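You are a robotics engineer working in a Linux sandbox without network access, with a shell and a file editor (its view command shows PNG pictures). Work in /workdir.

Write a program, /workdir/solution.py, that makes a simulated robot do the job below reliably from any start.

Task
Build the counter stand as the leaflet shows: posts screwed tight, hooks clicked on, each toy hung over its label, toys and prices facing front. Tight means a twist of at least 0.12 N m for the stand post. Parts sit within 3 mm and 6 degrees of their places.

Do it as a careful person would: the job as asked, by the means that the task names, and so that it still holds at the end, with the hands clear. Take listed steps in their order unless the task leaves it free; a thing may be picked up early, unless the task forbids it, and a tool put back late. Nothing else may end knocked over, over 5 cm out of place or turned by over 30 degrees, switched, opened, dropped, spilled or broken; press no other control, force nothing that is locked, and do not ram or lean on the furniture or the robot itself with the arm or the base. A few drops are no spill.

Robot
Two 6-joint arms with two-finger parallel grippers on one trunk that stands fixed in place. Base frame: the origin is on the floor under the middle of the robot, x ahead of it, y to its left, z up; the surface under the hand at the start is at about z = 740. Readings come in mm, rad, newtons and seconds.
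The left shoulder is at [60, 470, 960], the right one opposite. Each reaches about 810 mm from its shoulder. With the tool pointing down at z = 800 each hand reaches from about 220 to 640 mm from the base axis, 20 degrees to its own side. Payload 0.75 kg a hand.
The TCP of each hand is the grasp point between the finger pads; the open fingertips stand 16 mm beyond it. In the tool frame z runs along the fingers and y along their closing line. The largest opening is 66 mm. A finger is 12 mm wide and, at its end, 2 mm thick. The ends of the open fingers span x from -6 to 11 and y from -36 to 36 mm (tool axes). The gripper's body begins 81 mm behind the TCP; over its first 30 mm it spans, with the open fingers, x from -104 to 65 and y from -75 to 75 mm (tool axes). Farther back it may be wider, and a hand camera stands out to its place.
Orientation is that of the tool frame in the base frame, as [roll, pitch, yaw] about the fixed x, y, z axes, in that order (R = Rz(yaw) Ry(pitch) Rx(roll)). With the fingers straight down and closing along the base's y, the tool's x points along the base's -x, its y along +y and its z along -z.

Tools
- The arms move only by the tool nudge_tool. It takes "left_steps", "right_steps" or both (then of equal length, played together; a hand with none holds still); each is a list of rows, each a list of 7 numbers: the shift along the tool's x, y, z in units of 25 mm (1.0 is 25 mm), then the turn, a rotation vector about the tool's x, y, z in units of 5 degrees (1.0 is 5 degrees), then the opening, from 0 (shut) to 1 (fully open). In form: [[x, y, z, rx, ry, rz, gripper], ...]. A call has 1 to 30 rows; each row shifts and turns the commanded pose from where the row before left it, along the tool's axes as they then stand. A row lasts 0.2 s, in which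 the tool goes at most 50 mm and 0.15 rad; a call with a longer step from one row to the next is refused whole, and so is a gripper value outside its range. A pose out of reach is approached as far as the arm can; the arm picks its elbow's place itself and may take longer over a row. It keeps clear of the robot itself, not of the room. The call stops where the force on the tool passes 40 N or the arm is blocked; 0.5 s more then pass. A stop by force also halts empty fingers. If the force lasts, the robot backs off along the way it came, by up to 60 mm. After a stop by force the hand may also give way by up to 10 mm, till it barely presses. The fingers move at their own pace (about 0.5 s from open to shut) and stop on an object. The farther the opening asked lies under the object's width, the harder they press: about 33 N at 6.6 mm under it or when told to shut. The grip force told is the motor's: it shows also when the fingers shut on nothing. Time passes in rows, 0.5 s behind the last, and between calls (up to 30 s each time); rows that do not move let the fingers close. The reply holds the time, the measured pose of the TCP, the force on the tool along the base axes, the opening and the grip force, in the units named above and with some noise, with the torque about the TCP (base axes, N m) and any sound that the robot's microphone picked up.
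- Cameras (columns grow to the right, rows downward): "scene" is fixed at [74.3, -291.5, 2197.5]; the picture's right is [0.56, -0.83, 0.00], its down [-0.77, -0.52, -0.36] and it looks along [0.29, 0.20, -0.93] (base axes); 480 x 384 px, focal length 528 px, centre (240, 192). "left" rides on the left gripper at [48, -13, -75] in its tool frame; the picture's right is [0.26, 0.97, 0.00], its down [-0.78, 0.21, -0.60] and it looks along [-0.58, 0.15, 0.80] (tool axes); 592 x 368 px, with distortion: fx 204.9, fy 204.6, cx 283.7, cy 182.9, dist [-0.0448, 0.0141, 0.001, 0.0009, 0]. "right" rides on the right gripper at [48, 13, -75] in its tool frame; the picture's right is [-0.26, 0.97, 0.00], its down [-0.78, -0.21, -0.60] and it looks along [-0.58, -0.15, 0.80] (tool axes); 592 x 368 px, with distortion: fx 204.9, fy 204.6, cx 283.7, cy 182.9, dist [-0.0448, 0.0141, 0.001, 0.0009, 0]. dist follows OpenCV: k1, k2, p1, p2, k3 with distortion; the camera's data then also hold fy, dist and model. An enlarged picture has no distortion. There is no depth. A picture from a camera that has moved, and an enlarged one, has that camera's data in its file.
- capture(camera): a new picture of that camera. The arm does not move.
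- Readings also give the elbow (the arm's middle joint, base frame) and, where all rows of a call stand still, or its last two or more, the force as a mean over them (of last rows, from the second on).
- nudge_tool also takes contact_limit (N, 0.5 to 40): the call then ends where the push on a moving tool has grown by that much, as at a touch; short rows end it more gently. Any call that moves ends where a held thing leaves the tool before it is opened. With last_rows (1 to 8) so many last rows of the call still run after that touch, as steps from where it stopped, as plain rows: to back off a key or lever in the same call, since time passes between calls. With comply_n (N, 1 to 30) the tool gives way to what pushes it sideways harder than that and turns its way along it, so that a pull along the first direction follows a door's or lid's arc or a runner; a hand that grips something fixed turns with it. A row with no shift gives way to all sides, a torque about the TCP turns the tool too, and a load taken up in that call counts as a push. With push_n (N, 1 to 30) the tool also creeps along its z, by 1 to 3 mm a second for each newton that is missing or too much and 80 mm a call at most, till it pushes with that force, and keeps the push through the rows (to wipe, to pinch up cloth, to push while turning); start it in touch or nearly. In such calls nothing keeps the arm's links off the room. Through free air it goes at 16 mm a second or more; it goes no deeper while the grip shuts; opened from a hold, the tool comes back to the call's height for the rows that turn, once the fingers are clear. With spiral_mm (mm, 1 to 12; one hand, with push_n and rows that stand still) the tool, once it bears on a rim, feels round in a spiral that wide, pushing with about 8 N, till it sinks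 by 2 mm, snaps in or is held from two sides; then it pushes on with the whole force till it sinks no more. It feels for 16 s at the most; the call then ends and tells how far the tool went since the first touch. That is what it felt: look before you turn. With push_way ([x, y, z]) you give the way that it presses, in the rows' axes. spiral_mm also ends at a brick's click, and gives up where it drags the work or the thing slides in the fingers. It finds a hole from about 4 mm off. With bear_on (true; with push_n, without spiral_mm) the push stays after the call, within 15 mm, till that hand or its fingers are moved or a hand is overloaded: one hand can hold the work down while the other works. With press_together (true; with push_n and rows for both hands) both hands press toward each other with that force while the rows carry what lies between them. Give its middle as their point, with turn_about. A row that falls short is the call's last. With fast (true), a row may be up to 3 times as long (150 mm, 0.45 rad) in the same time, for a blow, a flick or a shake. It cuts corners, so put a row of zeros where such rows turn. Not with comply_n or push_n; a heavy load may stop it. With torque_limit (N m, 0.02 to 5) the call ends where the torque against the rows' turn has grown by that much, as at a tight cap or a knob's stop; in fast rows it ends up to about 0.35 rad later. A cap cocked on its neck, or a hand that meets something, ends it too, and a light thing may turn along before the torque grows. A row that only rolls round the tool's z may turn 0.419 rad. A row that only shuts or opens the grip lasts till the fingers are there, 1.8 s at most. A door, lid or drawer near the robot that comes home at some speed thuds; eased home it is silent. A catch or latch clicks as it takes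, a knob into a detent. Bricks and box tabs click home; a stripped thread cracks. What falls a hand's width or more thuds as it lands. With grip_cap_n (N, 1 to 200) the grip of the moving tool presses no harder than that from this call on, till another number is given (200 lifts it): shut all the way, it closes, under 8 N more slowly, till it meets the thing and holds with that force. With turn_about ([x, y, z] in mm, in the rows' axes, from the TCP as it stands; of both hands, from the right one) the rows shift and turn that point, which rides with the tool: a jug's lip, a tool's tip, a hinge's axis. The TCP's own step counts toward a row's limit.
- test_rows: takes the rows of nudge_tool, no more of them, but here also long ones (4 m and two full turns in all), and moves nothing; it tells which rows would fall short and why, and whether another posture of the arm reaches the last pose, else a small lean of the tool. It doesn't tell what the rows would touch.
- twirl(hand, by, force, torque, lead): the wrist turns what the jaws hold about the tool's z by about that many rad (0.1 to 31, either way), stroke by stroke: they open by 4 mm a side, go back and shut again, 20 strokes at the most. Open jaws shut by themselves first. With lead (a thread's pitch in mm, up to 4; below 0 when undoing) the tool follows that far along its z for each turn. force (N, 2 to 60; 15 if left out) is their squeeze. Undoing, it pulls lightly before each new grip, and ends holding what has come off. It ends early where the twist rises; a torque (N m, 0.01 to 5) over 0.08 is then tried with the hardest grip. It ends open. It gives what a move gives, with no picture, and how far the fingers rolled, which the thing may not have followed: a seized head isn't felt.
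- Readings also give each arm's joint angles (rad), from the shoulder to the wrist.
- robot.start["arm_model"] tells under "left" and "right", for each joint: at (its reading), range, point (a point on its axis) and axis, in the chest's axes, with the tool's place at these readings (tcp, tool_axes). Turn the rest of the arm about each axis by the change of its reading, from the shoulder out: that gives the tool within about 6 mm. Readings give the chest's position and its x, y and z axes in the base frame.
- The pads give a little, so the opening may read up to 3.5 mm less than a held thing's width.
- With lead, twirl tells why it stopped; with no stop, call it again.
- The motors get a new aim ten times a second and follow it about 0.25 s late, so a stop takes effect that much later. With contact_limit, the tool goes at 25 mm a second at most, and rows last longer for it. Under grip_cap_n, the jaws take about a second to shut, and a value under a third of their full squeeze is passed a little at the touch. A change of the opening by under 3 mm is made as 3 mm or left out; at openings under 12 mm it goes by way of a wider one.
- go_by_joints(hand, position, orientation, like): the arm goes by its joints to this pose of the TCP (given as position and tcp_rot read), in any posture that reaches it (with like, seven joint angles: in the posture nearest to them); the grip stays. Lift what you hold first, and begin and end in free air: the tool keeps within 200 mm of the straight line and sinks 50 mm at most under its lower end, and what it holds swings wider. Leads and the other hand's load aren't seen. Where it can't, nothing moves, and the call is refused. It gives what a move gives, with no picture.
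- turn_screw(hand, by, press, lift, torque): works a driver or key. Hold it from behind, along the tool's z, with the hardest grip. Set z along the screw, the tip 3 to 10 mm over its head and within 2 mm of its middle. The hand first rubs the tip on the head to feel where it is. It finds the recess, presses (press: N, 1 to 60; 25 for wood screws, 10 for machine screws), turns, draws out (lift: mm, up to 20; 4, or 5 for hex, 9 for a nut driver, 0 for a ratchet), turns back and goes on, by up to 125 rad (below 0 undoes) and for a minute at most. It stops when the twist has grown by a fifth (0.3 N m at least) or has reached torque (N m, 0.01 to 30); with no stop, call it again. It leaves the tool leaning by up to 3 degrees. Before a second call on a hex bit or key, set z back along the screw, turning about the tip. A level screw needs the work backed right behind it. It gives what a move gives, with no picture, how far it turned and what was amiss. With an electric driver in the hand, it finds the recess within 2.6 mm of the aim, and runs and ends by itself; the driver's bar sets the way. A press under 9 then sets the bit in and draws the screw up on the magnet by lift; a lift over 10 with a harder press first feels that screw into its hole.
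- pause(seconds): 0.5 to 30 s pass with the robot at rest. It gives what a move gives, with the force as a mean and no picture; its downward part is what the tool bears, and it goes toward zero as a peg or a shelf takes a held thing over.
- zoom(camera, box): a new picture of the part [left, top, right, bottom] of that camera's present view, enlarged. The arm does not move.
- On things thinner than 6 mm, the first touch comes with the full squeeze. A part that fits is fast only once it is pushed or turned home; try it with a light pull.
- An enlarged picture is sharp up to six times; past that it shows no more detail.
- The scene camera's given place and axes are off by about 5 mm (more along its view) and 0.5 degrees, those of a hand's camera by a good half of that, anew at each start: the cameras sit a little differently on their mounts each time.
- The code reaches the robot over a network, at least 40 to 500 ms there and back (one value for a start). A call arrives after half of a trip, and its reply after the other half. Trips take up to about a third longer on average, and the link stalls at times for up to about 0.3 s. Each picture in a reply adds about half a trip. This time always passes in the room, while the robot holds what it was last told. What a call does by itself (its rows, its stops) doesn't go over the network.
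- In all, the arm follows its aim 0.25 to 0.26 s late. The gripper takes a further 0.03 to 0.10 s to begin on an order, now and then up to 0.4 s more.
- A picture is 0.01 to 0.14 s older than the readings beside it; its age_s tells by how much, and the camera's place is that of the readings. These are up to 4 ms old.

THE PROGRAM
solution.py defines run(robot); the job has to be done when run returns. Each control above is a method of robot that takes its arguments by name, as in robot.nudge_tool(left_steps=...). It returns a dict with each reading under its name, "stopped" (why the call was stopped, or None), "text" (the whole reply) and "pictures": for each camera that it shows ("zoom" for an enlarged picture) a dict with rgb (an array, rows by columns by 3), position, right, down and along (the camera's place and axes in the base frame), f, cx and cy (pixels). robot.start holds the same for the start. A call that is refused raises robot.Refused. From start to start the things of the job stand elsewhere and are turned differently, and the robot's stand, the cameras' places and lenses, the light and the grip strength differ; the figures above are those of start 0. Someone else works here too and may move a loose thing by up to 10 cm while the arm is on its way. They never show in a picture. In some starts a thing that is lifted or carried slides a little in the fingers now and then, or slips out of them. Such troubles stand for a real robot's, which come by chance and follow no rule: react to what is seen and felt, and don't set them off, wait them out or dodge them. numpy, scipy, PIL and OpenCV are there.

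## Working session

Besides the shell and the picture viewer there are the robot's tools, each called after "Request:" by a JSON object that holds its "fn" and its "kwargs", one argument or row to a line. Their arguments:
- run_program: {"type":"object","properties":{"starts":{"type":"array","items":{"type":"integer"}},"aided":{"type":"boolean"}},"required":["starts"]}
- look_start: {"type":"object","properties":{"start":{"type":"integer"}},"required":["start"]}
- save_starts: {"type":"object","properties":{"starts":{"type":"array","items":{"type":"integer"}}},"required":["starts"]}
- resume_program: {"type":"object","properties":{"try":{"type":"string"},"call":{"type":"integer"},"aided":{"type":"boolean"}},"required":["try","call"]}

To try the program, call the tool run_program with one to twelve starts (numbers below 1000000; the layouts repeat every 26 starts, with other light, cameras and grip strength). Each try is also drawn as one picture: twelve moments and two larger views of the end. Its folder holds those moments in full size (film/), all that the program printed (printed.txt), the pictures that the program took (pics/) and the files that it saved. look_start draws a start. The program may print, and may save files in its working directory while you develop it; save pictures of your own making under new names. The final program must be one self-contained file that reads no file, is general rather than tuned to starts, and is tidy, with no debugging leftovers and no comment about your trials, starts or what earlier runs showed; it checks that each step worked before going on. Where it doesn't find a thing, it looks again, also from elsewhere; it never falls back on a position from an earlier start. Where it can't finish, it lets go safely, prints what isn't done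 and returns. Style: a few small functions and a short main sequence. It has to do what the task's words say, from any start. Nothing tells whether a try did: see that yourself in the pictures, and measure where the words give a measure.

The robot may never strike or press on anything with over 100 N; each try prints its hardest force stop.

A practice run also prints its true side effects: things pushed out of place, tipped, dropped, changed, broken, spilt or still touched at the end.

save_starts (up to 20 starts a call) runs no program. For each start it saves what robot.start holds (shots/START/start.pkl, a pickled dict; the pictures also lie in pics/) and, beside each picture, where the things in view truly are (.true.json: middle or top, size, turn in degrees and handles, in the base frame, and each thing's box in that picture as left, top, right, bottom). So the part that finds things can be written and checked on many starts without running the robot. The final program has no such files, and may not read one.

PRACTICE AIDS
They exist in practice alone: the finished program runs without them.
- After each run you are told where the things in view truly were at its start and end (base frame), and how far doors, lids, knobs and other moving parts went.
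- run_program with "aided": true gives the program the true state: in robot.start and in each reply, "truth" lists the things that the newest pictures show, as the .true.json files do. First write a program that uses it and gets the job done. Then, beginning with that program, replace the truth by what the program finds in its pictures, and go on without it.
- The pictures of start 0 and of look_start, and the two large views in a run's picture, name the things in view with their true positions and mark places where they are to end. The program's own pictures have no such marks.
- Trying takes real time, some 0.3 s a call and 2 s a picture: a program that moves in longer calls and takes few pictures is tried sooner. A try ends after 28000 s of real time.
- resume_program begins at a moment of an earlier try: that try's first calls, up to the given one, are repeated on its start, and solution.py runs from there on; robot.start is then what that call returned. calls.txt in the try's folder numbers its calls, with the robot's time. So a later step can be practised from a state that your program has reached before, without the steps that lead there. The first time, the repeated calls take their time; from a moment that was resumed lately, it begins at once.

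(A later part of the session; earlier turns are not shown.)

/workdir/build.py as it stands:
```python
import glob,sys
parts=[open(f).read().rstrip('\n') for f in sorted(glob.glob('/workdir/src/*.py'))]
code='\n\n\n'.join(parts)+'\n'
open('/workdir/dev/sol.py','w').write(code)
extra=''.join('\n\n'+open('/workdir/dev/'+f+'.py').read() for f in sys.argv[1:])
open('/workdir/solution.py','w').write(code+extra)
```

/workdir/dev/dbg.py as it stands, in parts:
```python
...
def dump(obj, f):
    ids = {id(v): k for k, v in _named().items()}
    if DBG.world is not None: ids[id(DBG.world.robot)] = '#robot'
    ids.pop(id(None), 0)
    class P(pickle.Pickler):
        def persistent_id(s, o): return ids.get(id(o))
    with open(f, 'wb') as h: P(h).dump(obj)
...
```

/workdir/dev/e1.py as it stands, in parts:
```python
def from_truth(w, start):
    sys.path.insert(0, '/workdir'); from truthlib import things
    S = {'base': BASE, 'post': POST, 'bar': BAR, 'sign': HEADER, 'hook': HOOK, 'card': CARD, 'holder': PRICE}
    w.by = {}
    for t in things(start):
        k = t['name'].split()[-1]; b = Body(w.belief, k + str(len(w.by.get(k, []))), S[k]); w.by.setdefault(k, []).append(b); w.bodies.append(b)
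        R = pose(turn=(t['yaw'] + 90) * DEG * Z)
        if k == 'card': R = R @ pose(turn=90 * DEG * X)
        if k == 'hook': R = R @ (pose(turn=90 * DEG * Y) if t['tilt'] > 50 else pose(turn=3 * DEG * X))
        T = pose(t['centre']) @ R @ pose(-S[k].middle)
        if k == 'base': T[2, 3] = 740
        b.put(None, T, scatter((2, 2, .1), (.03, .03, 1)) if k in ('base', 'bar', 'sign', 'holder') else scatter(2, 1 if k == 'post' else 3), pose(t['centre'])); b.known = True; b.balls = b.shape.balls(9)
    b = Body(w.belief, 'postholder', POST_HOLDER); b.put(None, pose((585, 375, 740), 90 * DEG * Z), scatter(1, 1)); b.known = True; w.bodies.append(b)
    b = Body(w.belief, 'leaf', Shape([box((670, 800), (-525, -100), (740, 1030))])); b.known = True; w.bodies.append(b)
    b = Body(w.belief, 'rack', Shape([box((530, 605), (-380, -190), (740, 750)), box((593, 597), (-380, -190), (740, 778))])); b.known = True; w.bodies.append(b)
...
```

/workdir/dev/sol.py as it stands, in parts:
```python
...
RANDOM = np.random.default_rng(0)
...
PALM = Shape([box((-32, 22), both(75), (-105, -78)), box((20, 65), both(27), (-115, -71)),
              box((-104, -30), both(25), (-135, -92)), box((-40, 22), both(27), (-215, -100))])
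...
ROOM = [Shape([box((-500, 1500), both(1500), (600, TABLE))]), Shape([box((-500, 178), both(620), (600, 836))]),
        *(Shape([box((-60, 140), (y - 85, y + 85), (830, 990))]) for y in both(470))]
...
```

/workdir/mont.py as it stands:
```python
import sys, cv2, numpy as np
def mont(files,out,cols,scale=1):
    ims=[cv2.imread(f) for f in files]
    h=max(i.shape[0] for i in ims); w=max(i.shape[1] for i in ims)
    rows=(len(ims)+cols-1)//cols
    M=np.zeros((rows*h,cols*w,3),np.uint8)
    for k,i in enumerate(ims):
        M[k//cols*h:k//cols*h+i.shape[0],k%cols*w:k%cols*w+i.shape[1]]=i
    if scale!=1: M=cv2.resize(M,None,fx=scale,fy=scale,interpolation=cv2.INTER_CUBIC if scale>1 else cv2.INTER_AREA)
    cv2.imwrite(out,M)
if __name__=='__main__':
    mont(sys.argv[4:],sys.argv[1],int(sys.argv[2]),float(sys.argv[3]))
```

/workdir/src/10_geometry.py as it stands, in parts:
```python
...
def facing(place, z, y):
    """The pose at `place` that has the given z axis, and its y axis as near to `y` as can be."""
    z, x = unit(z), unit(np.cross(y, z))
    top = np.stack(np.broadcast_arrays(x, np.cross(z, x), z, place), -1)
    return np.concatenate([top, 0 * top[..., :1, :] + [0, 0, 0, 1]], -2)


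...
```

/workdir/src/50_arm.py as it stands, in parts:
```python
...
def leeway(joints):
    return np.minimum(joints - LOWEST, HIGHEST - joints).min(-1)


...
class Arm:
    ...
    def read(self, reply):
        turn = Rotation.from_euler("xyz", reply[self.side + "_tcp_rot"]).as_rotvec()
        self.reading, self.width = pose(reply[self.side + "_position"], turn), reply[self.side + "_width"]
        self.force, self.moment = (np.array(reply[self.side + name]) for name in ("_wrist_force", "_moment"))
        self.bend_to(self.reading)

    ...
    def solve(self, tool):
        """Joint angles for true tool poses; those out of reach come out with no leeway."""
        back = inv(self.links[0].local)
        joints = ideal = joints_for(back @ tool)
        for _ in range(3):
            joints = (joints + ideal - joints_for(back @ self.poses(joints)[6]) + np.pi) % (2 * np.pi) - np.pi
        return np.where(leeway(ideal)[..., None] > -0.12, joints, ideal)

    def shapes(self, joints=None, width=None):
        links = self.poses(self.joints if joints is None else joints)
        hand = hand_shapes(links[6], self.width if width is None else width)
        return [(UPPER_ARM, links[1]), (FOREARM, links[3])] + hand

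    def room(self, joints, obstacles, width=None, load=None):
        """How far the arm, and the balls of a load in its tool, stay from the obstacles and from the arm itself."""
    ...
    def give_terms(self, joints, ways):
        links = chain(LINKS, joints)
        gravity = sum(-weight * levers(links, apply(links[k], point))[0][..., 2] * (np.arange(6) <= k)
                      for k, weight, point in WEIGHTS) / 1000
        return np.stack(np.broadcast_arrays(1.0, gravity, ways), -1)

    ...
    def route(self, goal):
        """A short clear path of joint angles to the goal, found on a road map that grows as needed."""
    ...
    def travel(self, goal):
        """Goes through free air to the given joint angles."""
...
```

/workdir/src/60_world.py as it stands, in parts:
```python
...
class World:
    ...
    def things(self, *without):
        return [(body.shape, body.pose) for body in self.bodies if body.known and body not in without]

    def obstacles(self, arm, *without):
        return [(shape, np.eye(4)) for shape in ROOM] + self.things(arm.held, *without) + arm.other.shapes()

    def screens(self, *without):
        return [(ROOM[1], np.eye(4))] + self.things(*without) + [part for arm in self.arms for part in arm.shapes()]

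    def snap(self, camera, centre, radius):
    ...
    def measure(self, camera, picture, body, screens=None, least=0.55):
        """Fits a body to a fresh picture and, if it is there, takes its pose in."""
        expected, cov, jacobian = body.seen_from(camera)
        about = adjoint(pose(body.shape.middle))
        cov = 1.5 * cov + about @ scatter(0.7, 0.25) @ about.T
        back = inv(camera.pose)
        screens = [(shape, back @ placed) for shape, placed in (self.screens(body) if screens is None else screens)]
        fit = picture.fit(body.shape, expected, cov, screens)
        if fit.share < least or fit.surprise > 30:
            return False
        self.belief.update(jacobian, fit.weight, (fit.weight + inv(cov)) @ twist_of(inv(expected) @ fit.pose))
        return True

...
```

```bash
cd /workdir; cut -c1-190 runs/009_start5/log.txt | sed -e 's/  */ /g' | head -62; grep -E "^\[[0-9]+ [0-9]+s c[0-9]+\] (left|right)" -A2 runs/009_start5/log.txt | sed -e 's/  */ /g'
```

```text
[1 3s c0] move l 8 2.6s tcp [ 359. 212.7 1088.5] miss [-1.3 0.7 6.8] dq [ -1.1 -17.1 -0.2 0.5 -3.3 -1.1] F [-0.5 0.2 -1.9] w 66.0
[2 5s c0] move r 8 2.6s tcp [ 341.7 -85. 1040.4] miss [ 0.4 -0.2 10.9] dq [ -0.3 -21.2 -2.6 -1.5 -6.1 -0.3] F [2.7 3.5 1.3] w 66.0
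[4 10s c0] move l 2 3.8s tcp [ 248.8 540.3 1120.7] miss [-1.2 0.3 0.7] dq [ 6.7 -5.4 1.3 -3.3 -0.1 2.3] F [0.6 0.3 1. ] w 66.0
[6 15s c0] move r 2 4.6s tcp [ 249.8 -539.1 1120.7] miss [-0.2 0.9 0.7] dq [ 2.6 -2.1 -0.9 1.3 1.4 1.3] F [-1.1 1.5 0.2] w 66.0
[7 15s c0] fit s_base0 FAIL share 0.10 sur 6.1 inno [-10.3 35.8 2.1 1.3 0.4 0.1] at [525. 50. 752.5]
[8 20s c1] move l 2 5.1s tcp [472.1 127.9 986.8] miss [-2.3 -1.4 1. ] dq [-3.7 -5.4 6.5 -2.2 -1.9 5.8] F [-3.8 2. -1.3] w 66.0
[9 20s c1] fit l_base0 FAIL share 0.00 sur 0.0 inno [-0. -0. -0. -0. -0. -0.] at [525. 50. 752.5]
[10 20s c1] fit l_tips ok share 0.70 sur 1.5 inno [-0.5 -2.3 2.7 -0. 0.1 0.2] at [471.2 131.9 991.9]
[11 25s c1] move l 2 4.7s tcp [415.2 54. 888.8] miss [-0.1 -0.5 0.1] dq [-1.1 2. -3.7 0.5 3. -1.5] F [ 0.4 -0.1 1. ] w 66.0
[12 25s c1] fit l_base0 FAIL share 0.00 sur 0.0 inno [ 0. 0. -0. 0. 0. 0.] at [525. 50. 752.5]
[13 29s c1] move l 2 3.8s tcp [416.7 118.3 849.9] miss [-0.5 -0.5 -3.3] dq [-0.9 7.4 0.2 3.6 -5.1 -0.3] F [ 1.2 -3.2 -0.6] w 66.0
[14 29s c1] fit l_base0 FAIL share 0.00 sur 0.0 inno [ 0. -0. -0. -0. -0. -0.] at [525. 50. 752.5]
[15 34s c1] move l 3 5.4s tcp [390.7 6.6 856. ] miss [-0. 0.7 2.6] dq [ -0.7 -6. 4.5 3.8 2.1 -10.7] F [-2.2 4.6 -0.6] w 66.0
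[16 34s c1] fit l_base0 FAIL share 0.00 sur 0.0 inno [-0. 0. 0. -0. -0. 0.] at [525. 50. 752.5]
[17 40s c1] move l 2 5.8s tcp [513.8 64.2 936.6] miss [-0.3 -2.2 1.2] dq [-1.2 0.6 -3.4 -6.2 -2.6 5.4] F [ 3.3 -3.1 1.3] w 66.0
[18 40s c1] fit l_base0 FAIL share 0.00 sur 0.0 inno [-0. 0. -0. 0. 0. 0.] at [525. 50. 752.5]
[19 40s c1] fit l_tips ok share 0.89 sur 0.2 inno [-0.1 -0.1 0.1 -0.1 0.1 -0.1] at [512.2 65.5 943.1]
[21 48s c1] move l 2 7.8s tcp [379.5 102.6 859.9] miss [ 2. -0.5 0.1] dq [ 3.8 2.8 -2.7 9.5 -2.3 -7.2] F [ 0.9 -0.6 0.1] w 66.0
[22 48s c1] fit l_base0 FAIL share 0.00 sur 0.0 inno [ 0. 0. -0. 0. -0. 0.] at [525. 50. 752.5]
[24 57s c1] move l 2 9.4s tcp [500.3 163.9 861.9] miss [-1.5 -2.3 -0.5] dq [-3.7 2.5 -0.9 -4.1 4.6 -0.5] F [ 0.4 -0.1 -0.2] w 66.0
[25 57s c1] fit l_base0 FAIL share 0.00 sur 0.0 inno [-0. 0. -0. -0. 0. 0.] at [525. 50. 752.5]
[25 57s c1] left [array([0., 0., 0., 0., 0., 0.]), array([0., 0., 0., 0., 0., 0.]), array([0., 0., 0., 0., 0., 0.]), array([0., 0., 0., 0., 0., 0.]), array([0., 0., 0., 0., 0., 0.]), array([
 [ 0. -3.16 -2.47 -10.36 -7.93 -32.6 ]
 [ 3.86 12.73 8.01 0.95 1.8 5.72]]
[27 65s c1] move l 2 7.5s tcp [ 249.2 538.6 1118.8] miss [-0.8 -1.4 -1.2] dq [ 0. -3.6 6.6 -5.4 -1.1 2.4] F [-1.2 -1.5 -1.9] w 66.0
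[28 70s c1] move r 2 5.5s tcp [ 477.2 -37.9 1007.2] miss [0.2 0.1 2. ] dq [-0.1 -2.3 -1.6 0.3 -0.3 -4.8] F [1.9 1.2 1.4] w 66.0
[29 70s c1] fit r_base0 FAIL share 0.00 sur 0.0 inno [-0. -0. -0. -0. 0. 0.] at [525. 50. 752.5]
[30 70s c1] fit r_tips ok share 0.69 sur 0.4 inno [-0.5 1.1 1. 0.1 0.1 -0.1] at [ 475.3 -41.7 1012.8]
[31 74s c1] move r 2 3.5s tcp [434.5 39.4 897.7] miss [ 2. -2.2 1.8] dq [-4.8 -5.7 5.3 1. -2.7 -9.1] F [-1.2 -1.7 0.4] w 66.0
[32 74s c1] fit r_base0 FAIL share 0.00 sur 0.0 inno [ 0. -0. 0. 0. -0. -0.] at [525. 50. 752.5]
[33 78s c1] move r 2 3.8s tcp [466.4 -29.6 868.9] miss [ 0.4 0.6 -5.7] dq [ 1.3 13. -4.3 -6.4 -2.7 12.6] F [ 1.4 2. -1. ] w 66.0
[34 78s c1] fit r_base0 FAIL share 0.00 sur 0.0 inno [-0. -0. -0. -0. -0. 0.] at [525. 50. 752.5]
[35 82s c1] move r 2 4.3s tcp [373.7 115.7 889.2] miss [-1.5 0.2 2.8] dq [ 2.5 -7.8 6.7 -0.8 -0. 1.8] F [-1.7 -4.1 -0.3] w 66.0
[36 82s c1] fit r_base0 FAIL share 0.00 sur 0.0 inno [ 0. -0. -0. -0. 0. -0.] at [525. 50. 752.5]
[37 87s c1] move r 2 5.6s tcp [513.8 -0.3 922.5] miss [ 0.1 1. -3.5] dq [-1. 7.4 -2.4 7.8 -2.9 -5.3] F [4.3 4.5 0.9] w 66.0
[38 87s c1] fit r_base0 FAIL share 0.00 sur 0.0 inno [ 0. -0. -0. -0. -0. -0.] at [525. 50. 752.5]
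[39 87s c1] fit r_tips ok share 0.88 sur 0.4 inno [-0. 0. 0.2 0.1 0.2 0. ] at [511.9 -2.4 927.8]
[40 93s c1] move r 2 5.6s tcp [405.7 -4.3 860.3] miss [ 0.7 -0.5 1.9] dq [-1. -3.9 1.3 -1.8 1.4 1.2] F [ 0.3 -0.6 -0.1] w 66.0
[41 93s c1] fit r_base0 FAIL share 0.00 sur 0.0 inno [-0. -0. -0. -0. -0. 0.] at [525. 50. 752.5]
[43 101s c1] move r 2 8.2s tcp [500.2 -56.2 887.6] miss [ 0.9 -0.6 -0.5] dq [-1.9 1.7 -1. 2.8 -0.1 -6.6] F [ 0.9 -0.1 -0.5] w 66.0
[44 101s c1] fit r_base0 FAIL share 0.00 sur 0.0 inno [ 0. 0. -0. -0. 0. -0.] at [525. 50. 752.5]
[44 101s c1] right [array([0., 0., 0., 0., 0., 0.]), array([0., 0., 0., 0., 0., 0.]), array([0., 0., 0., 0., 0., 0.]), array([0., 0., 0., 0., 0., 0.]), array([0., 0., 0., 0., 0., 0.]), array
 [ 0. -4.68 -1.87 -9.03 -7.84 -38.66]
 [ 5.37 17.03 5.19 1.96 1.72 5.24]]
[46 109s c1] move r 2 8.2s tcp [ 252.3 -540.9 1116.8] miss [ 2.3 -0.9 -3.2] dq [ 1.2 14.8 0.6 -1.5 -1.1 -0.7] F [-0.3 1. 0. ] w 66.0
[46 109s c1] CHECKPOINT cal
[47 109s c1] fit s_post0 ok share 0.89 sur 0.3 inno [-4.6 1.9 3.3 0.4 0. 0.1] at [584.8 337. 864.1]
[48 114s c2] move l 2 4.2s tcp [509.4 298.5 964.1] miss [-0.3 1. -3.8] dq [1.8 6.6 1.6 1. 0.8 7.5] F [-1.3 0.2 -1.3] w 66.0
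[49 114s c2] fit l_post0 FAIL share 0.00 sur 0.0 inno [-0. 0. -0. -0. 0. 0.] at [584.8 337. 864.1]
[50 118s c2] move l 3 4.6s tcp [582.3 449.7 987.1] miss [-0.9 -1.1 3.1] dq [-1.9 -9.7 6.2 0.1 -3. -4.6] F [-0.6 -0.8 0.2] w 66.0
[51 118s c2] fit l_post0 FAIL share 0.00 sur 0.0 inno [ 0. -0. 0. 0. 0. 0.] at [584.8 337. 864.1]
[52 118s c2] fit s_post1 ok share 0.86 sur 0.3 inno [-0.7 -1.3 3.6 0.4 -0.1 0. ] at [585.2 412.9 864.3]
[53 123s c2] move l 3 4.6s tcp [510.4 381.1 936.5] miss [ 0.5 -0. -1.4] dq [ 0.6 8.2 -8.6 -0.5 9.9 4.9] F [-1.5 0.2 -1.4] w 66.0
[54 123s c2] fit l_post1 FAIL share 0.00 sur 0.0 inno [-0. -0. 0. -0. 0. -0.] at [585.2 412.9 864.3]
[55 128s c2] move l 3 5.6s tcp [566.3 467.8 964.1] miss [0.6 0.5 2.9] dq [ 0.2 -3.2 -5.2 1.6 1.6 -5.3] F [-2. 0.2 -1.1] w 66.0
[56 128s c2] fit l_post1 FAIL share 0.00 sur 0.0 inno [-0. -0. 0. 0. 0. 0.] at [585.2 412.9 864.3]
[57 128s c2] fit s_card0 FAIL share 0.41 sur 37.6 inno [ 19.5 6.5 -19.8 -3.4 -0.5 0.2] at [269. 470. 751.]
[58 133s c2] move l 2 4.2s tcp [230.8 476.7 872.5] miss [-0.8 -1.7 -1.8] dq [ -3. 0.3 8.2 -6.5 -10. 4.1] F [-0.7 -1.5 0.8] w 66.0
[59 133s c2] fit l_card0 FAIL share 0.00 sur 0.0 inno [ 0. -0. -0. 0. 0. 0.] at [269. 470. 751.]
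[60 135s c2] move l 2 2.8s tcp [298.7 549.9 837.1] miss [ 0.4 0.6 -0.7] dq [-0.5 3. -2.4 2. -1.3 -0.5] F [0.6 1.4 0.1] w 66.0
[61 135s c2] fit l_card0 FAIL share 0.00 sur 0.0 inno [ 0. 0. -0. 0. -0. -0.] at [269. 470. 751.]
[62 135s c2] fit s_card1 FAIL share 0.58 sur 42.3 inno [ 17.3 -12.4 6.1 6.4 -2.2 0. ] at [666. 324. 751.]
[25 57s c1] left [array([0., 0., 0., 0., 0., 0.]), array([0., 0., 0., 0., 0., 0.]), array([0., 0., 0., 0., 0., 0.]), array([0., 0., 0., 0., 0., 0.]), array([0., 0., 0., 0., 0., 0.]), array([0., 0., 0., 0., 0., 0.]), array([ 2.3, 1.5, -2.2, -0.1, 0. , -0.1])] [[ -0.36 1.38 0.51 -3.67 1.08 5.11]
 [ 0. -3.16 -2.47 -10.36 -7.93 -32.6 ]
 [ 3.86 12.73 8.01 0.95 1.8 5.72]]
--
[44 101s c1] right [array([0., 0., 0., 0., 0., 0.]), array([0., 0., 0., 0., 0., 0.]), array([0., 0., 0., 0., 0., 0.]), array([0., 0., 0., 0., 0., 0.]), array([0., 0., 0., 0., 0., 0.]), array([0., 0., 0., 0., 0., 0.]), array([-1.2, 0.3, -1. , -0.1, 0. , 0.2])] [[ 2.27 17.5 -2.41 -2.57 2.15 4.61]
 [ 0. -4.68 -1.87 -9.03 -7.84 -38.66]
 [ 5.37 17.03 5.19 1.96 1.72 5.24]]
```

```bash
cd /workdir; sed -e 's/  */ /g' runs/009_start5/log.txt | tail -n +55 | grep -E "fit|TEXT" | cut -c1-150
```

```text
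[56 128s c2] fit l_post1 FAIL share 0.00 sur 0.0 inno [-0. -0. 0. 0. 0. 0.] at [585.2 412.9 864.3]
[57 128s c2] fit s_card0 FAIL share 0.41 sur 37.6 inno [ 19.5 6.5 -19.8 -3.4 -0.5 0.2] at [269. 470. 751.]
[59 133s c2] fit l_card0 FAIL share 0.00 sur 0.0 inno [ 0. -0. -0. 0. 0. 0.] at [269. 470. 751.]
[61 135s c2] fit l_card0 FAIL share 0.00 sur 0.0 inno [ 0. 0. -0. 0. -0. -0.] at [269. 470. 751.]
[62 135s c2] fit s_card1 FAIL share 0.58 sur 42.3 inno [ 17.3 -12.4 6.1 6.4 -2.2 0. ] at [666. 324. 751.]
[64 141s c2] fit l_card1 FAIL share 0.00 sur 0.0 inno [ 0. -0. 0. -0. 0. 0.] at [666. 324. 751.]
[66 146s c2] fit l_card1 FAIL share 0.00 sur 0.0 inno [ 0. -0. 0. 0. -0. 0.] at [666. 324. 751.]
[67 146s c2] fit s_card2 FAIL share 0.41 sur 34.2 inno [-2.6 22. -7.8 -9.8 -0.2 -0.1] at [458. 490. 755.]
[69 153s c2] fit l_card2 FAIL share 0.00 sur 0.0 inno [-0. -0. -0. 0. -0. -0.] at [458. 490. 755.]
[71 157s c2] fit l_card2 FAIL share 0.00 sur 0.0 inno [ 0. -0. 0. -0. 0. 0.] at [458. 490. 755.]
[72 157s c2] fit s_card3 FAIL share 0.55 sur 59.0 inno [14.3 11.5 17.5 1.3 0.1 1.7] at [592. 489. 751.]
[74 163s c2] fit l_card3 FAIL share 0.00 sur 0.0 inno [ 0. -0. -0. 0. 0. -0.] at [592. 489. 751.]
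[76 170s c2] fit l_card3 FAIL share 0.00 sur 0.0 inno [ 0. -0. 0. -0. -0. 0.] at [592. 489. 751.]
[77 170s c2] fit s_bar0 FAIL share 0.07 sur 5.2 inno [10.2 1.5 -5.2 -0.1 -0.3 1.7] at [410. 50. 765.]
[80 178s c3] fit l_bar0 FAIL share 0.00 sur 0.0 inno [ 0. 0. 0. 0. 0. -0.] at [410. 50. 765.]
[82 182s c3] fit l_bar0 FAIL share 0.00 sur 0.0 inno [ 0. 0. 0. -0. 0. -0.] at [410. 50. 765.]
[84 187s c3] fit s_sign0 FAIL share 0.11 sur 27.8 inno [ -5.3 23.2 -12. 0.6 0.5 -0.1] at [322. 50. 770.]
[86 194s c3] fit r_sign0 FAIL share 0.00 sur 0.0 inno [ 0. 0. -0. -0. -0. 0.] at [322. 50. 770.]
[88 198s c3] fit r_sign0 FAIL share 0.00 sur 0.0 inno [ 0. 0. -0. -0. -0. 0.] at [322. 50. 770.]
[89 198s c3] fit s_holder0 FAIL share 0.22 sur 27.7 inno [ 4.7 23.1 -23.3 0.5 0.1 -0.6] at [274. -98. 753.]
[91 202s c3] fit r_holder0 FAIL share 0.00 sur 0.0 inno [ 0. -0. -0. 0. -0. -0.] at [274. -98. 753.]
[93 207s c3] fit r_holder0 FAIL share 0.00 sur 0.0 inno [-0. 0. -0. -0. 0. 0.] at [274. -98. 753.]
[94 207s c3] fit s_holder1 FAIL share 0.00 sur 0.0 inno [24.8 7.3 -1.3 0.4 0.2 -0.1] at [ 285. -294. 753.]
[96 213s c3] fit r_holder1 FAIL share 0.00 sur 0.0 inno [-0. 0. 0. -0. -0. -0.] at [ 285. -294. 753.]
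[98 218s c3] fit r_holder1 FAIL share 0.00 sur 0.0 inno [ 0. 0. -0. -0. 0. -0.] at [ 285. -294. 753.]
[99 218s c3] fit s_holder2 FAIL share 0.21 sur 11.8 inno [-16. -17.6 2.2 -0.2 0.6 1.1] at [ 454. -262. 753.]
[101 224s c3] fit r_holder2 FAIL share 0.00 sur 0.0 inno [ 0. -0. 0. 0. 0. -0.] at [ 454. -262. 753.]
[103 227s c3] fit r_holder2 FAIL share 0.00 sur 0.0 inno [ 0. 0. -0. 0. 0. 0.] at [ 454. -262. 753.]
[104 227s c3] fit s_holder3 FAIL share 0.27 sur 14.9 inno [ -0.6 18.8 -20.6 0.8 -0.2 -1.5] at [ 463. -347. 753.]
[106 233s c3] fit r_holder3 FAIL share 0.00 sur 0.0 inno [-0. 0. -0. 0. 0. 0.] at [ 463. -347. 753.]
[108 237s c3] fit r_holder3 FAIL share 0.00 sur 0.0 inno [ 0. -0. -0. -0. 0. -0.] at [ 463. -347. 753.]
[109 237s c3] fit s_hook0 FAIL share 0.43 sur 10.4 inno [15.6 5. -1.9 -6.1 3.8 -2. ] at [ 556. -308. 782.]
[111 241s c3] fit r_hook0 FAIL share 0.00 sur 0.0 inno [ 0. 0. -0. 0. -0. 0.] at [ 556. -308. 782.]
[113 244s c4] fit r_hook0 FAIL share 0.00 sur 0.0 inno [-0. -0. -0. -0. 0. 0.] at [ 556. -308. 782.]
[114 244s c4] fit s_hook1 FAIL share 0.48 sur 95.3 inno [ 31.8 33. -43.7 0.5 -0.2 -4.6] at [ 556. -262. 782.]
[116 248s c4] fit r_hook1 FAIL share 0.00 sur 0.0 inno [ 0. -0. -0. 0. -0. -0.] at [ 556. -262. 782.]
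[118 252s c4] fit r_hook1 FAIL share 0.00 sur 0.0 inno [-0. 0. 0. -0. -0. -0.] at [ 556. -262. 782.]
[119 252s c4] fit s_hook2 FAIL share 0.35 sur 13.3 inno [ -4.2 -15.7 12.8 4. -3.8 0.9] at [ 587. -162. 750.]
[121 256s c4] fit r_hook2 FAIL share 0.00 sur 0.0 inno [-0. 0. -0. 0. -0. -0.] at [ 587. -162. 750.]
[123 261s c4] fit r_hook2 FAIL share 0.00 sur 0.0 inno [ 0. -0. -0. 0. -0. 0.] at [ 587. -162. 750.]
```

```bash
cd /workdir/runs/009_start5/fits; python ../../../mont.py ../../../tmp/a.png 3 1 0007*.jpg 0010*.jpg 0047*.jpg 0062*.jpg 0089*.jpg 0109*.jpg
```

```text
(no output)
```

View /workdir/tmp/a.png

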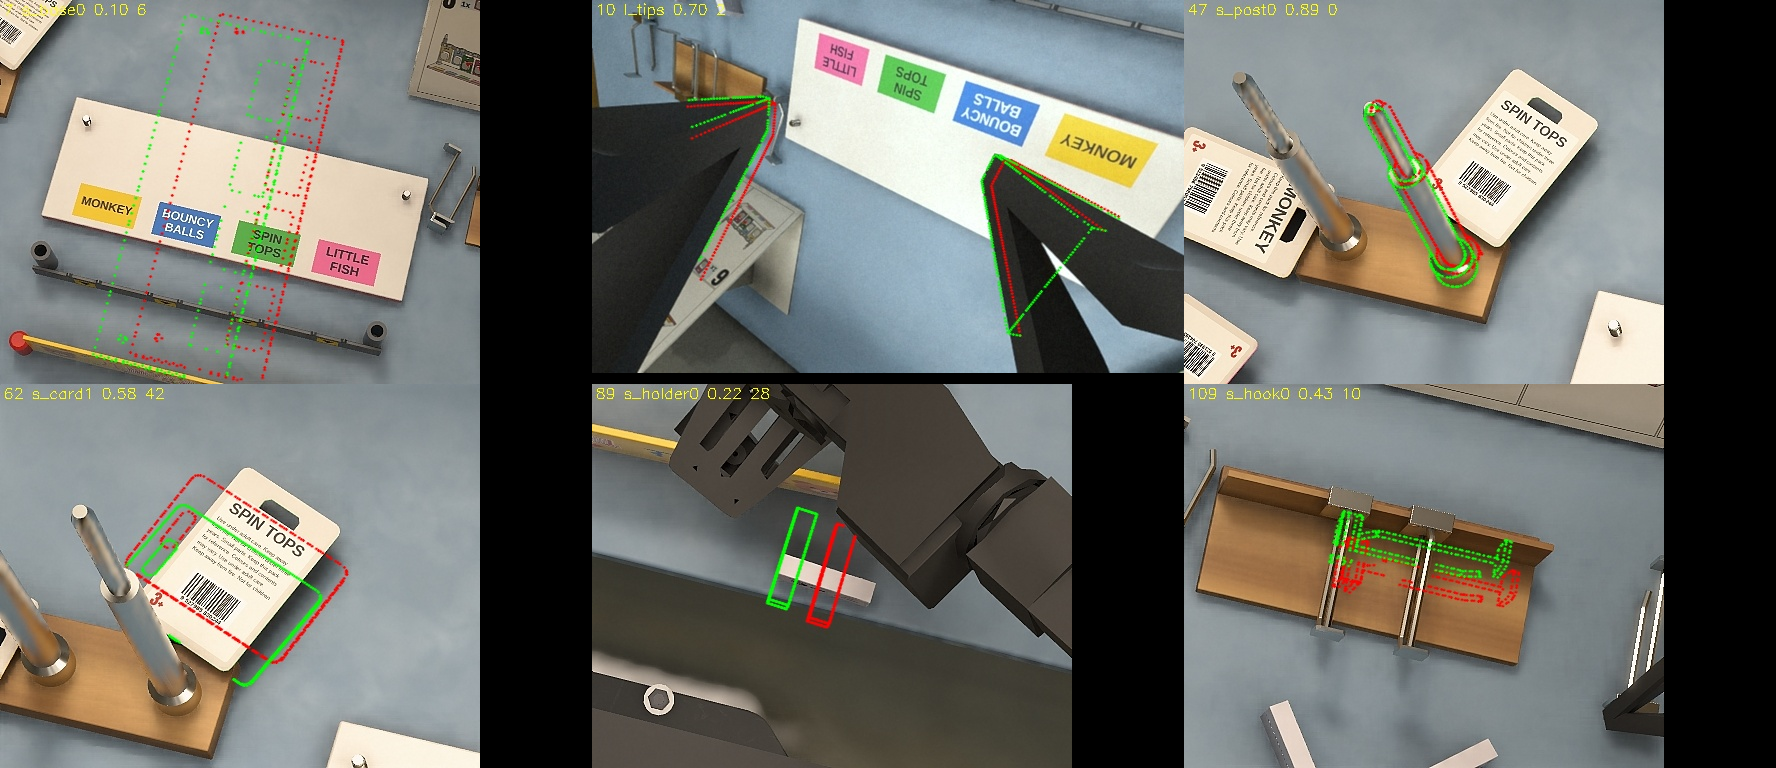

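```bash
cd /workdir; sed -i "s/(t\['yaw'\] + 90)/t['yaw']/" dev/e1.py
python - <<'E'
f='src/60_world.py';s=open(f).read()
s=s.replace('''    def screens(self, *without):
        return [(ROOM[1], np.eye(4))] + self.things(*without) + [part for arm in self.arms for part in arm.shapes()]
''','''    def screens(self, camera, *without):
        arms = [part for arm in self.arms for part in arm.shapes() if arm is not camera.arm or part[0] is not PALM]
        return [(ROOM[1], np.eye(4))] + self.things(*without) + arms
''').replace("self.screens(body)","self.screens(camera, body)")
open(f,'w').write(s)
E
cat >> dev/e1.py <<'E'
    out = []
    for a in w.arms[::-1]:
        a.give = np.array([np.zeros(6), [0, -3.3, -2, -16, -10, -60], [5, 10, 5.5, 2.7, 2, 5]]).T / 1000; g = a.give.copy()
        for k in range(36 if a is R else 20):
            while True:
                q = a.solve(facing(RANDOM.uniform((280, -100, 880), (620, 520, 1080)) * [1, a.sign, 1], RANDOM.normal((.3, 0, -1), .5), RANDOM.normal(0, 1, 3)))
                if leeway(q) > .1 and abs(q - a.joints).max() < 1.3 and a.room(q[None], w.obstacles(a))[0] > 29: break
            a.astray = k < 20; q0 = a.joints; path = a.route(q); a.travel(q); a.give = g.copy()
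            out.append((a.side, k, q0, path, q, a.joints, a.force, a.moment, a.give_terms(q, np.sign(q - path[-2]))))
        a.travel(a.solve(facing((250, 540 * a.sign, 1120), -Z, Y)))
    pickle.dump(out, open('servo.pkl', 'wb'))
E
python build.py dbg e1
```

```text
(no output)
```

Request:
{"fn": "run_program", "kwargs": {
  "starts": [5],
  "aided": true
}}

```text
start 5: the program ran to its end; ended at 550 s after 223 calls; force stops 0; side effects: none; picture: runs/010_start5/film.png
truly, at the start (base frame, mm): stand base middle [525.0, 50.0, 752.0], turned -90.0 degrees; hook bar middle [410.0, 50.0, 765.0], turned -90.0 degrees; yellow toy card middle [592.0, 489.0, 751.0], turned -10.0 degrees; blue toy card middle [269.0, 470.0, 751.0], turned 88.0 degrees; green toy card middle [666.0, 324.0, 751.0], turned 69.0 degrees; pink toy card middle [458.0, 490.0, 755.0], turned -112.0 degrees; price ticket holder middle [285.0, -294.0, 753.0], turned -50.0 degrees; price ticket holder middle [463.0, -347.0, 753.0], turned -50.0 degrees; price ticket holder middle [454.0, -262.0, 753.0], turned 33.0 degrees; price ticket holder middle [274.0, -98.0, 753.0], turned -94.0 degrees; header sign middle [322.0, 50.0, 770.0], turned -90.0 degrees; stand post middle [585.0, 413.0, 864.0], turned -90.0 degrees; stand post middle [585.0, 337.0, 864.0], turned -90.0 degrees; display hook middle [587.0, -162.0, 750.0], turned 164.0 degrees; display hook middle [556.0, -262.0, 782.0], turned -90.0 degrees; display hook middle [556.0, -308.0, 782.0], turned -90.0 degrees
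truly, at the end (base frame, mm): stand base middle [525.0, 50.0, 752.0], turned -90.0 degrees; hook bar middle [410.0, 50.0, 765.0], turned -90.0 degrees; yellow toy card middle [592.0, 489.0, 751.0], turned -10.0 degrees; blue toy card middle [269.0, 470.0, 751.0], turned 88.0 degrees; green toy card middle [666.0, 324.0, 751.0], turned 69.0 degrees; pink toy card middle [458.0, 490.0, 755.0], turned -112.0 degrees; price ticket holder middle [285.0, -294.0, 753.0], turned -50.0 degrees; price ticket holder middle [463.0, -347.0, 753.0], turned -50.0 degrees; price ticket holder middle [454.0, -262.0, 753.0], turned 33.0 degrees; price ticket holder middle [274.0, -98.0, 753.0], turned -94.0 degrees; header sign middle [322.0, 50.0, 770.0], turned -90.0 degrees; stand post middle [585.0, 413.0, 864.0], turned -90.0 degrees; stand post middle [585.0, 337.0, 864.0], turned -90.0 degrees; display hook middle [587.0, -162.0, 750.0], turned 164.0 degrees; display hook middle [556.0, -262.0, 782.0], turned -90.0 degrees; display hook middle [556.0, -308.0, 782.0], turned -90.0 degrees
```

```bash
cd /workdir; cat > lg <<'E'
#!/bin/bash
# usage: lg RUN [regex] [width]
sed -E -e 's/ +/ /g; s/\[ /[/g; s/\. / /g; s/ \]/]/g; s/-0([] ])/0\1/g' /workdir/runs/$1*/log.txt | grep -E "${2:-.}" | cut -c1-${3:-170}
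E
chmod +x lg; ./lg 010 "fit|TEXT|left|right" 330
```

```text
[7 15s c0] fit s_base0 ok share 0.97 sur 1.5 inno [-3.1 -5.6 -1.5 -0.6 0.3 -0.4] at [525.4 49.9 752.5]
[9 20s c1] fit l_base0 ok share 0.90 sur 0.7 inno [-2.7 -4.9 -10.9 -0.6 1.6 -1.1] at [525.5 49.7 752.5]
[10 20s c1] fit l_tips ok share 0.71 sur 1.3 inno [-0.3 -2 2.5 0 0.1 0.2] at [472.8 130.7 999.9]
[12 24s c1] fit l_base0 ok share 0.92 sur 1.5 inno [0.4 1.9 2.9 -0.1 -0.1 0.1] at [525.7 49.6 752.5]
[14 28s c1] fit l_base0 ok share 0.90 sur 0.9 inno [1.5 0.6 1.6 0 -0.2 -0.1] at [525.7 49.6 752.5]
[16 32s c1] fit l_base0 ok share 0.91 sur 0.2 inno [-0.3 -0.5 -0.3 0 0.1 0] at [525.7 49.7 752.5]
[18 39s c1] fit l_base0 ok share 0.95 sur 2.0 inno [-1.2 -1.7 -0.2 -0.1 0.3 0] at [525.7 49.6 752.5]
[19 39s c1] fit l_tips ok share 0.91 sur 0.5 inno [-0.1 -0.1 0.1 -0.1 0.2 -0.1] at [498.7 46.8 915.8]
[22 47s c1] fit l_base0 ok share 0.86 sur 0.2 inno [0.1 -0.4 -0.4 0 -0.1 -0.1] at [525.7 49.6 752.5]
[25 56s c1] fit l_base0 ok share 0.93 sur 1.0 inno [-0.6 -0.7 0 0.1 0 0.1] at [525.7 49.6 752.5]
[25 56s c1] left [array([-4 , 3.5, -2.6, 0 , -0.1, 0.4]), array([0.2, -0.1, -0.1, 0 , -0.5, 0]), array([0 , -0.1, 0.7, -0.1, 0.2, 0]), array([0 , 0 , 0.7, 0 , 0 , -1.4]), array([0.1, -0.4, 0.6, -0.1, -1.3, 0]), array([0 , -0.4, -0.3, 0 , 0 , 0.5]), array([2 , 1.9, -2.4, 0.1, 0.2, -0.1])] [[-2.04 -0.94 6.85 -3.01 2.49 7.26]
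[28 68s c1] fit r_base0 ok share 0.90 sur 2.4 inno [-8.9 18.4 -2.2 5 -0.6 2.4] at [525.5 49.8 752.5]
[29 68s c1] fit r_tips ok share 0.85 sur 0.3 inno [-0.6 0.8 0.5 0.1 0.1 -0.1] at [468.7 -33.7 1015.7]
[31 72s c2] fit r_base0 ok share 0.88 sur 1.4 inno [-2.2 -2.2 3.8 0.4 0.1 0.8] at [525.4 49.7 752.5]
[33 76s c2] fit r_base0 ok share 0.92 sur 0.6 inno [-0.8 -0.3 0.5 -0.3 0 0.1] at [525.4 49.7 752.5]
[35 81s c2] fit r_base0 ok share 0.91 sur 0.7 inno [0.2 -0.9 0.6 -0.1 0.1 0] at [525.4 49.7 752.5]
[37 85s c2] fit r_base0 ok share 0.97 sur 1.0 inno [0.6 -1.1 -0.4 -0.1 -0.1 0] at [525.4 49.7 752.5]
[38 85s c2] fit r_tips ok share 0.87 sur 0.2 inno [0 0 0 0.1 0.1 0] at [522.1 15.8 893.1]
[40 92s c2] fit r_base0 ok share 0.82 sur 0.7 inno [-0.6 -0.1 -0.1 0.1 0.2 0.1] at [525.4 49.7 752.5]
[42 96s c2] fit r_base0 ok share 0.93 sur 0.1 inno [-0.1 -0.1 -0.1 0 -0.1 0] at [525.4 49.7 752.5]
[42 96s c2] right [array([3.4, -0.6, -3.8, -0.1, -0.4, -1.3]), array([0.2, -0.2, -0.1, 0 , -0.4, -0.1]), array([-0.1, -0.2, 0.4, 0 , 0.2, 0]), array([0.1, -0.3, 0.4, -0.1, 0 , 3]), array([-0.3, 0.1, 0.4, 0 , 2.5, 0]), array([0.1, 0.2, 0.1, 0 , 0 , 3.4]), array([-0.9, 0.6, -0.9, 0.1, -0.1, 0.1])] [[1.17 2.67 4.34 -4.09 -8.08 4.41
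[44 103s c2] fit s_post0 ok share 0.88 sur 0.3 inno [-0.3 1.3 0.9 0.3 0.1 0] at [585.6 337.3 864.5]
[46 107s c2] fit l_post0 ok share 0.84 sur 0.7 inno [0.1 -0.9 -0.6 0.2 0 -0.1] at [585.6 337.3 864.2]
[48 113s c2] fit l_post0 ok share 0.85 sur 0.7 inno [-1 -0.5 -0.7 -0.1 -0.1 0] at [585.6 337.4 864.1]
[49 113s c2] fit s_post1 ok share 0.85 sur 0.3 inno [-0.2 0.4 1 0.4 0.1 -0.2] at [585.3 413.2 864.6]
[51 118s c2] fit l_post1 ok share 0.86 sur 0.5 inno [-0.6 0.5 -1.1 0.1 -0.1 0] at [585.6 413.6 863.4]
[53 124s c2] fit l_post1 ok share 0.79 sur 1.0 inno [0 -0.7 1.2 0.1 -0.1 0] at [585.5 413.4 864]
[54 124s c2] fit s_card0 ok share 0.95 sur 0.6 inno [0.1 2.4 -0.1 -0.5 -0.5 -0.2] at [269.1 470.2 752.4]
[56 130s c3] fit l_card0 ok share 0.98 sur 1.9 inno [1.2 -2.6 1 0.2 0 0.1] at [269.3 470.6 750.5]
[58 134s c3] fit l_card0 ok share 0.74 sur 0.9 inno [0.9 -0.6 0.4 -0.1 0 0.2] at [269.3 470.8 750]
[59 134s c3] fit s_card1 ok share 0.94 sur 0.4 inno [0.2 1.2 1.2 -0.6 -0.6 0.4] at [667 323.9 751.9]
[61 140s c3] fit l_card1 ok share 0.89 sur 0.2 inno [-0.1 0.6 -0.2 0.2 0.1 -0.1] at [666.8 323.8 752.3]
[64 150s c3] fit l_card1 ok share 0.86 sur 1.3 inno [0.9 1 -0.1 0 0.1 -0.1] at [666.7 323.8 752.5]
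[65 150s c3] fit s_card2 ok share 0.82 sur 7.3 inno [0.1 1.5 0.1 0.3 0.1 9.7] at [458.1 490.2 756]
[67 154s c3] fit l_card2 ok share 0.84 sur 0.3 inno [-0.7 -0.8 -0.1 0.2 0 0] at [458.2 490.5 755.4]
[69 157s c3] fit l_card2 ok share 0.86 sur 0.4 inno [-0.6 0.2 0.2 0 0.1 0] at [458.2 490.5 755.3]
[70 157s c3] fit s_card3 ok share 0.94 sur 0.2 inno [0.7 0.9 -0.2 0.3 -0.1 0.7] at [592.7 489.2 751.7]
[72 162s c3] fit l_card3 ok share 0.78 sur 0.6 inno [0.1 0.8 -0.1 -0.1 0 -0.3] at [592.5 489 752.1]
[74 169s c3] fit l_card3 ok share 0.80 sur 0.3 inno [-0.1 0.4 -0.3 0 0 0] at [592.5 489 752.2]
[75 169s c3] fit s_bar0 ok share 0.81 sur 0.5 inno [0.3 -0.1 0.7 -0.2 0 0] at [410.1 49.8 765]
[78 179s c3] fit l_bar0 ok share 0.70 sur 0.8 inno [0.5 -0.5 0 -0.2 0 -0.1] at [410.1 49.7 765]
[80 183s c4] fit l_bar0 ok share 0.77 sur 1.5 inno [0.7 -0.4 0.1 -0.2 0 -0.2] at [410.1 49.7 765]
[82 188s c4] fit s_sign0 ok share 0.98 sur 1.3 inno [0.4 -0.4 0 0.3 0 0] at [321.6 49.7 770]
[85 196s c4] fit r_sign0 ok share 1.00 sur 1.4 inno [0.1 0.1 -1.5 0.1 0 0] at [321.6 49.7 770]
[87 200s c4] fit r_sign0 ok share 0.96 sur 0.5 inno [-0.4 -0.6 0.3 0 0.1 0.1] at [321.6 49.7 770]
[88 200s c4] fit s_holder0 ok share 0.89 sur 0.4 inno [0.5 -0.5 -0.3 0.1 0 -0.1] at [273.5 -98.4 753]
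[90 204s c4] fit r_holder0 ok share 0.89 sur 1.4 inno [-1 -0.8 -1.2 -0.2 0.1 0] at [273.4 -98.4 753]
[92 208s c4] fit r_holder0 ok share 0.93 sur 1.0 inno [0.2 0.3 -1.3 0.1 0 0.1] at [273.4 -98.4 753]
[93 208s c4] fit s_holder1 ok share 0.97 sur 0.2 inno [0 -1 -0.1 0 0 0.4] at [284.4 -294.6 753]
[95 214s c4] fit r_holder1 ok share 0.97 sur 0.8 inno [0.1 -0.9 -1.1 -0.1 0.1 0] at [284.4 -294.7 753]
[97 220s c4] fit r_holder1 ok share 0.92 sur 0.5 inno [0.5 -0.4 -0.4 -0.1 -0.2 0.1] at [284.4 -294.7 753]
[98 220s c4] fit s_holder2 ok share 0.97 sur 0.1 inno [-0.6 -0.7 0 0 0 0.1] at [453.9 -262.8 753]
[100 225s c4] fit r_holder2 ok share 0.93 sur 0.2 inno [-0.2 0.2 0.3 0.1 -0.1 0.1] at [453.9 -262.8 753]
[102 231s c4] fit r_holder2 ok share 0.86 sur 0.8 inno [-0.6 -0.1 0.6 -0.2 -0.1 0] at [453.9 -262.8 753]
[103 231s c4] fit s_holder3 ok share 0.80 sur 1.8 inno [0.8 -0.7 -0.3 0.4 0 0.1] at [462.9 -348 753]
[105 235s c4] fit r_holder3 ok share 0.96 sur 0.6 inno [0.8 0.1 0.1 -0.1 0.1 0] at [462.9 -348 753]
[107 239s c4] fit r_holder3 ok share 0.91 sur 0.4 inno [-0.5 -0.3 0.2 0 0 -0.1] at [462.9 -348 753]
[108 239s c5] fit s_hook0 ok share 0.76 sur 0.3 inno [1.4 0.3 -0.3 0 -0.7 0] at [556.2 -309.3 782]
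[110 245s c5] fit r_hook0 ok share 0.72 sur 1.1 inno [-0.3 -0.1 1.3 -0.5 0.1 0.2] at [555.9 -309 783.1]
[112 250s c5] fit r_hook0 ok share 0.62 sur 0.4 inno [-0.1 -0.2 0.4 -0.1 0 -0.1] at [555.8 -309 783.4]
[113 250s c5] fit s_hook1 ok share 0.71 sur 0.2 inno [1 0.2 0.1 0.3 -0.6 0.1] at [556.2 -263 782.2]
[116 260s c5] fit r_hook1 ok share 0.75 sur 2.1 inno [-0.4 0 0.8 -0.8 -0.3 0] at [556 -262.8 783]
[119 267s c5] fit r_hook1 ok share 0.63 sur 0.2 inno [-0.4 -0.2 0.3 0 0 0] at [555.9 -262.7 783.3]
[120 267s c5] fit s_hook2 FAIL share 0.25 sur 32.2 inno [-1.4 -13.7 -5.1 -5 -0.7 0.7] at [587 -162 750.]
[122 274s c5] fit r_hook2 FAIL share 0.23 sur 75.0 inno [8.3 -14.3 16.1 2.4 2.5 -4.1] at [587 -162 750.]
[124 280s c5] fit r_hook2 FAIL share 0.20 sur 4.9 inno [-2.5 -1.5 3.1 0.3 3 4.8] at [587 -162 750.]
```

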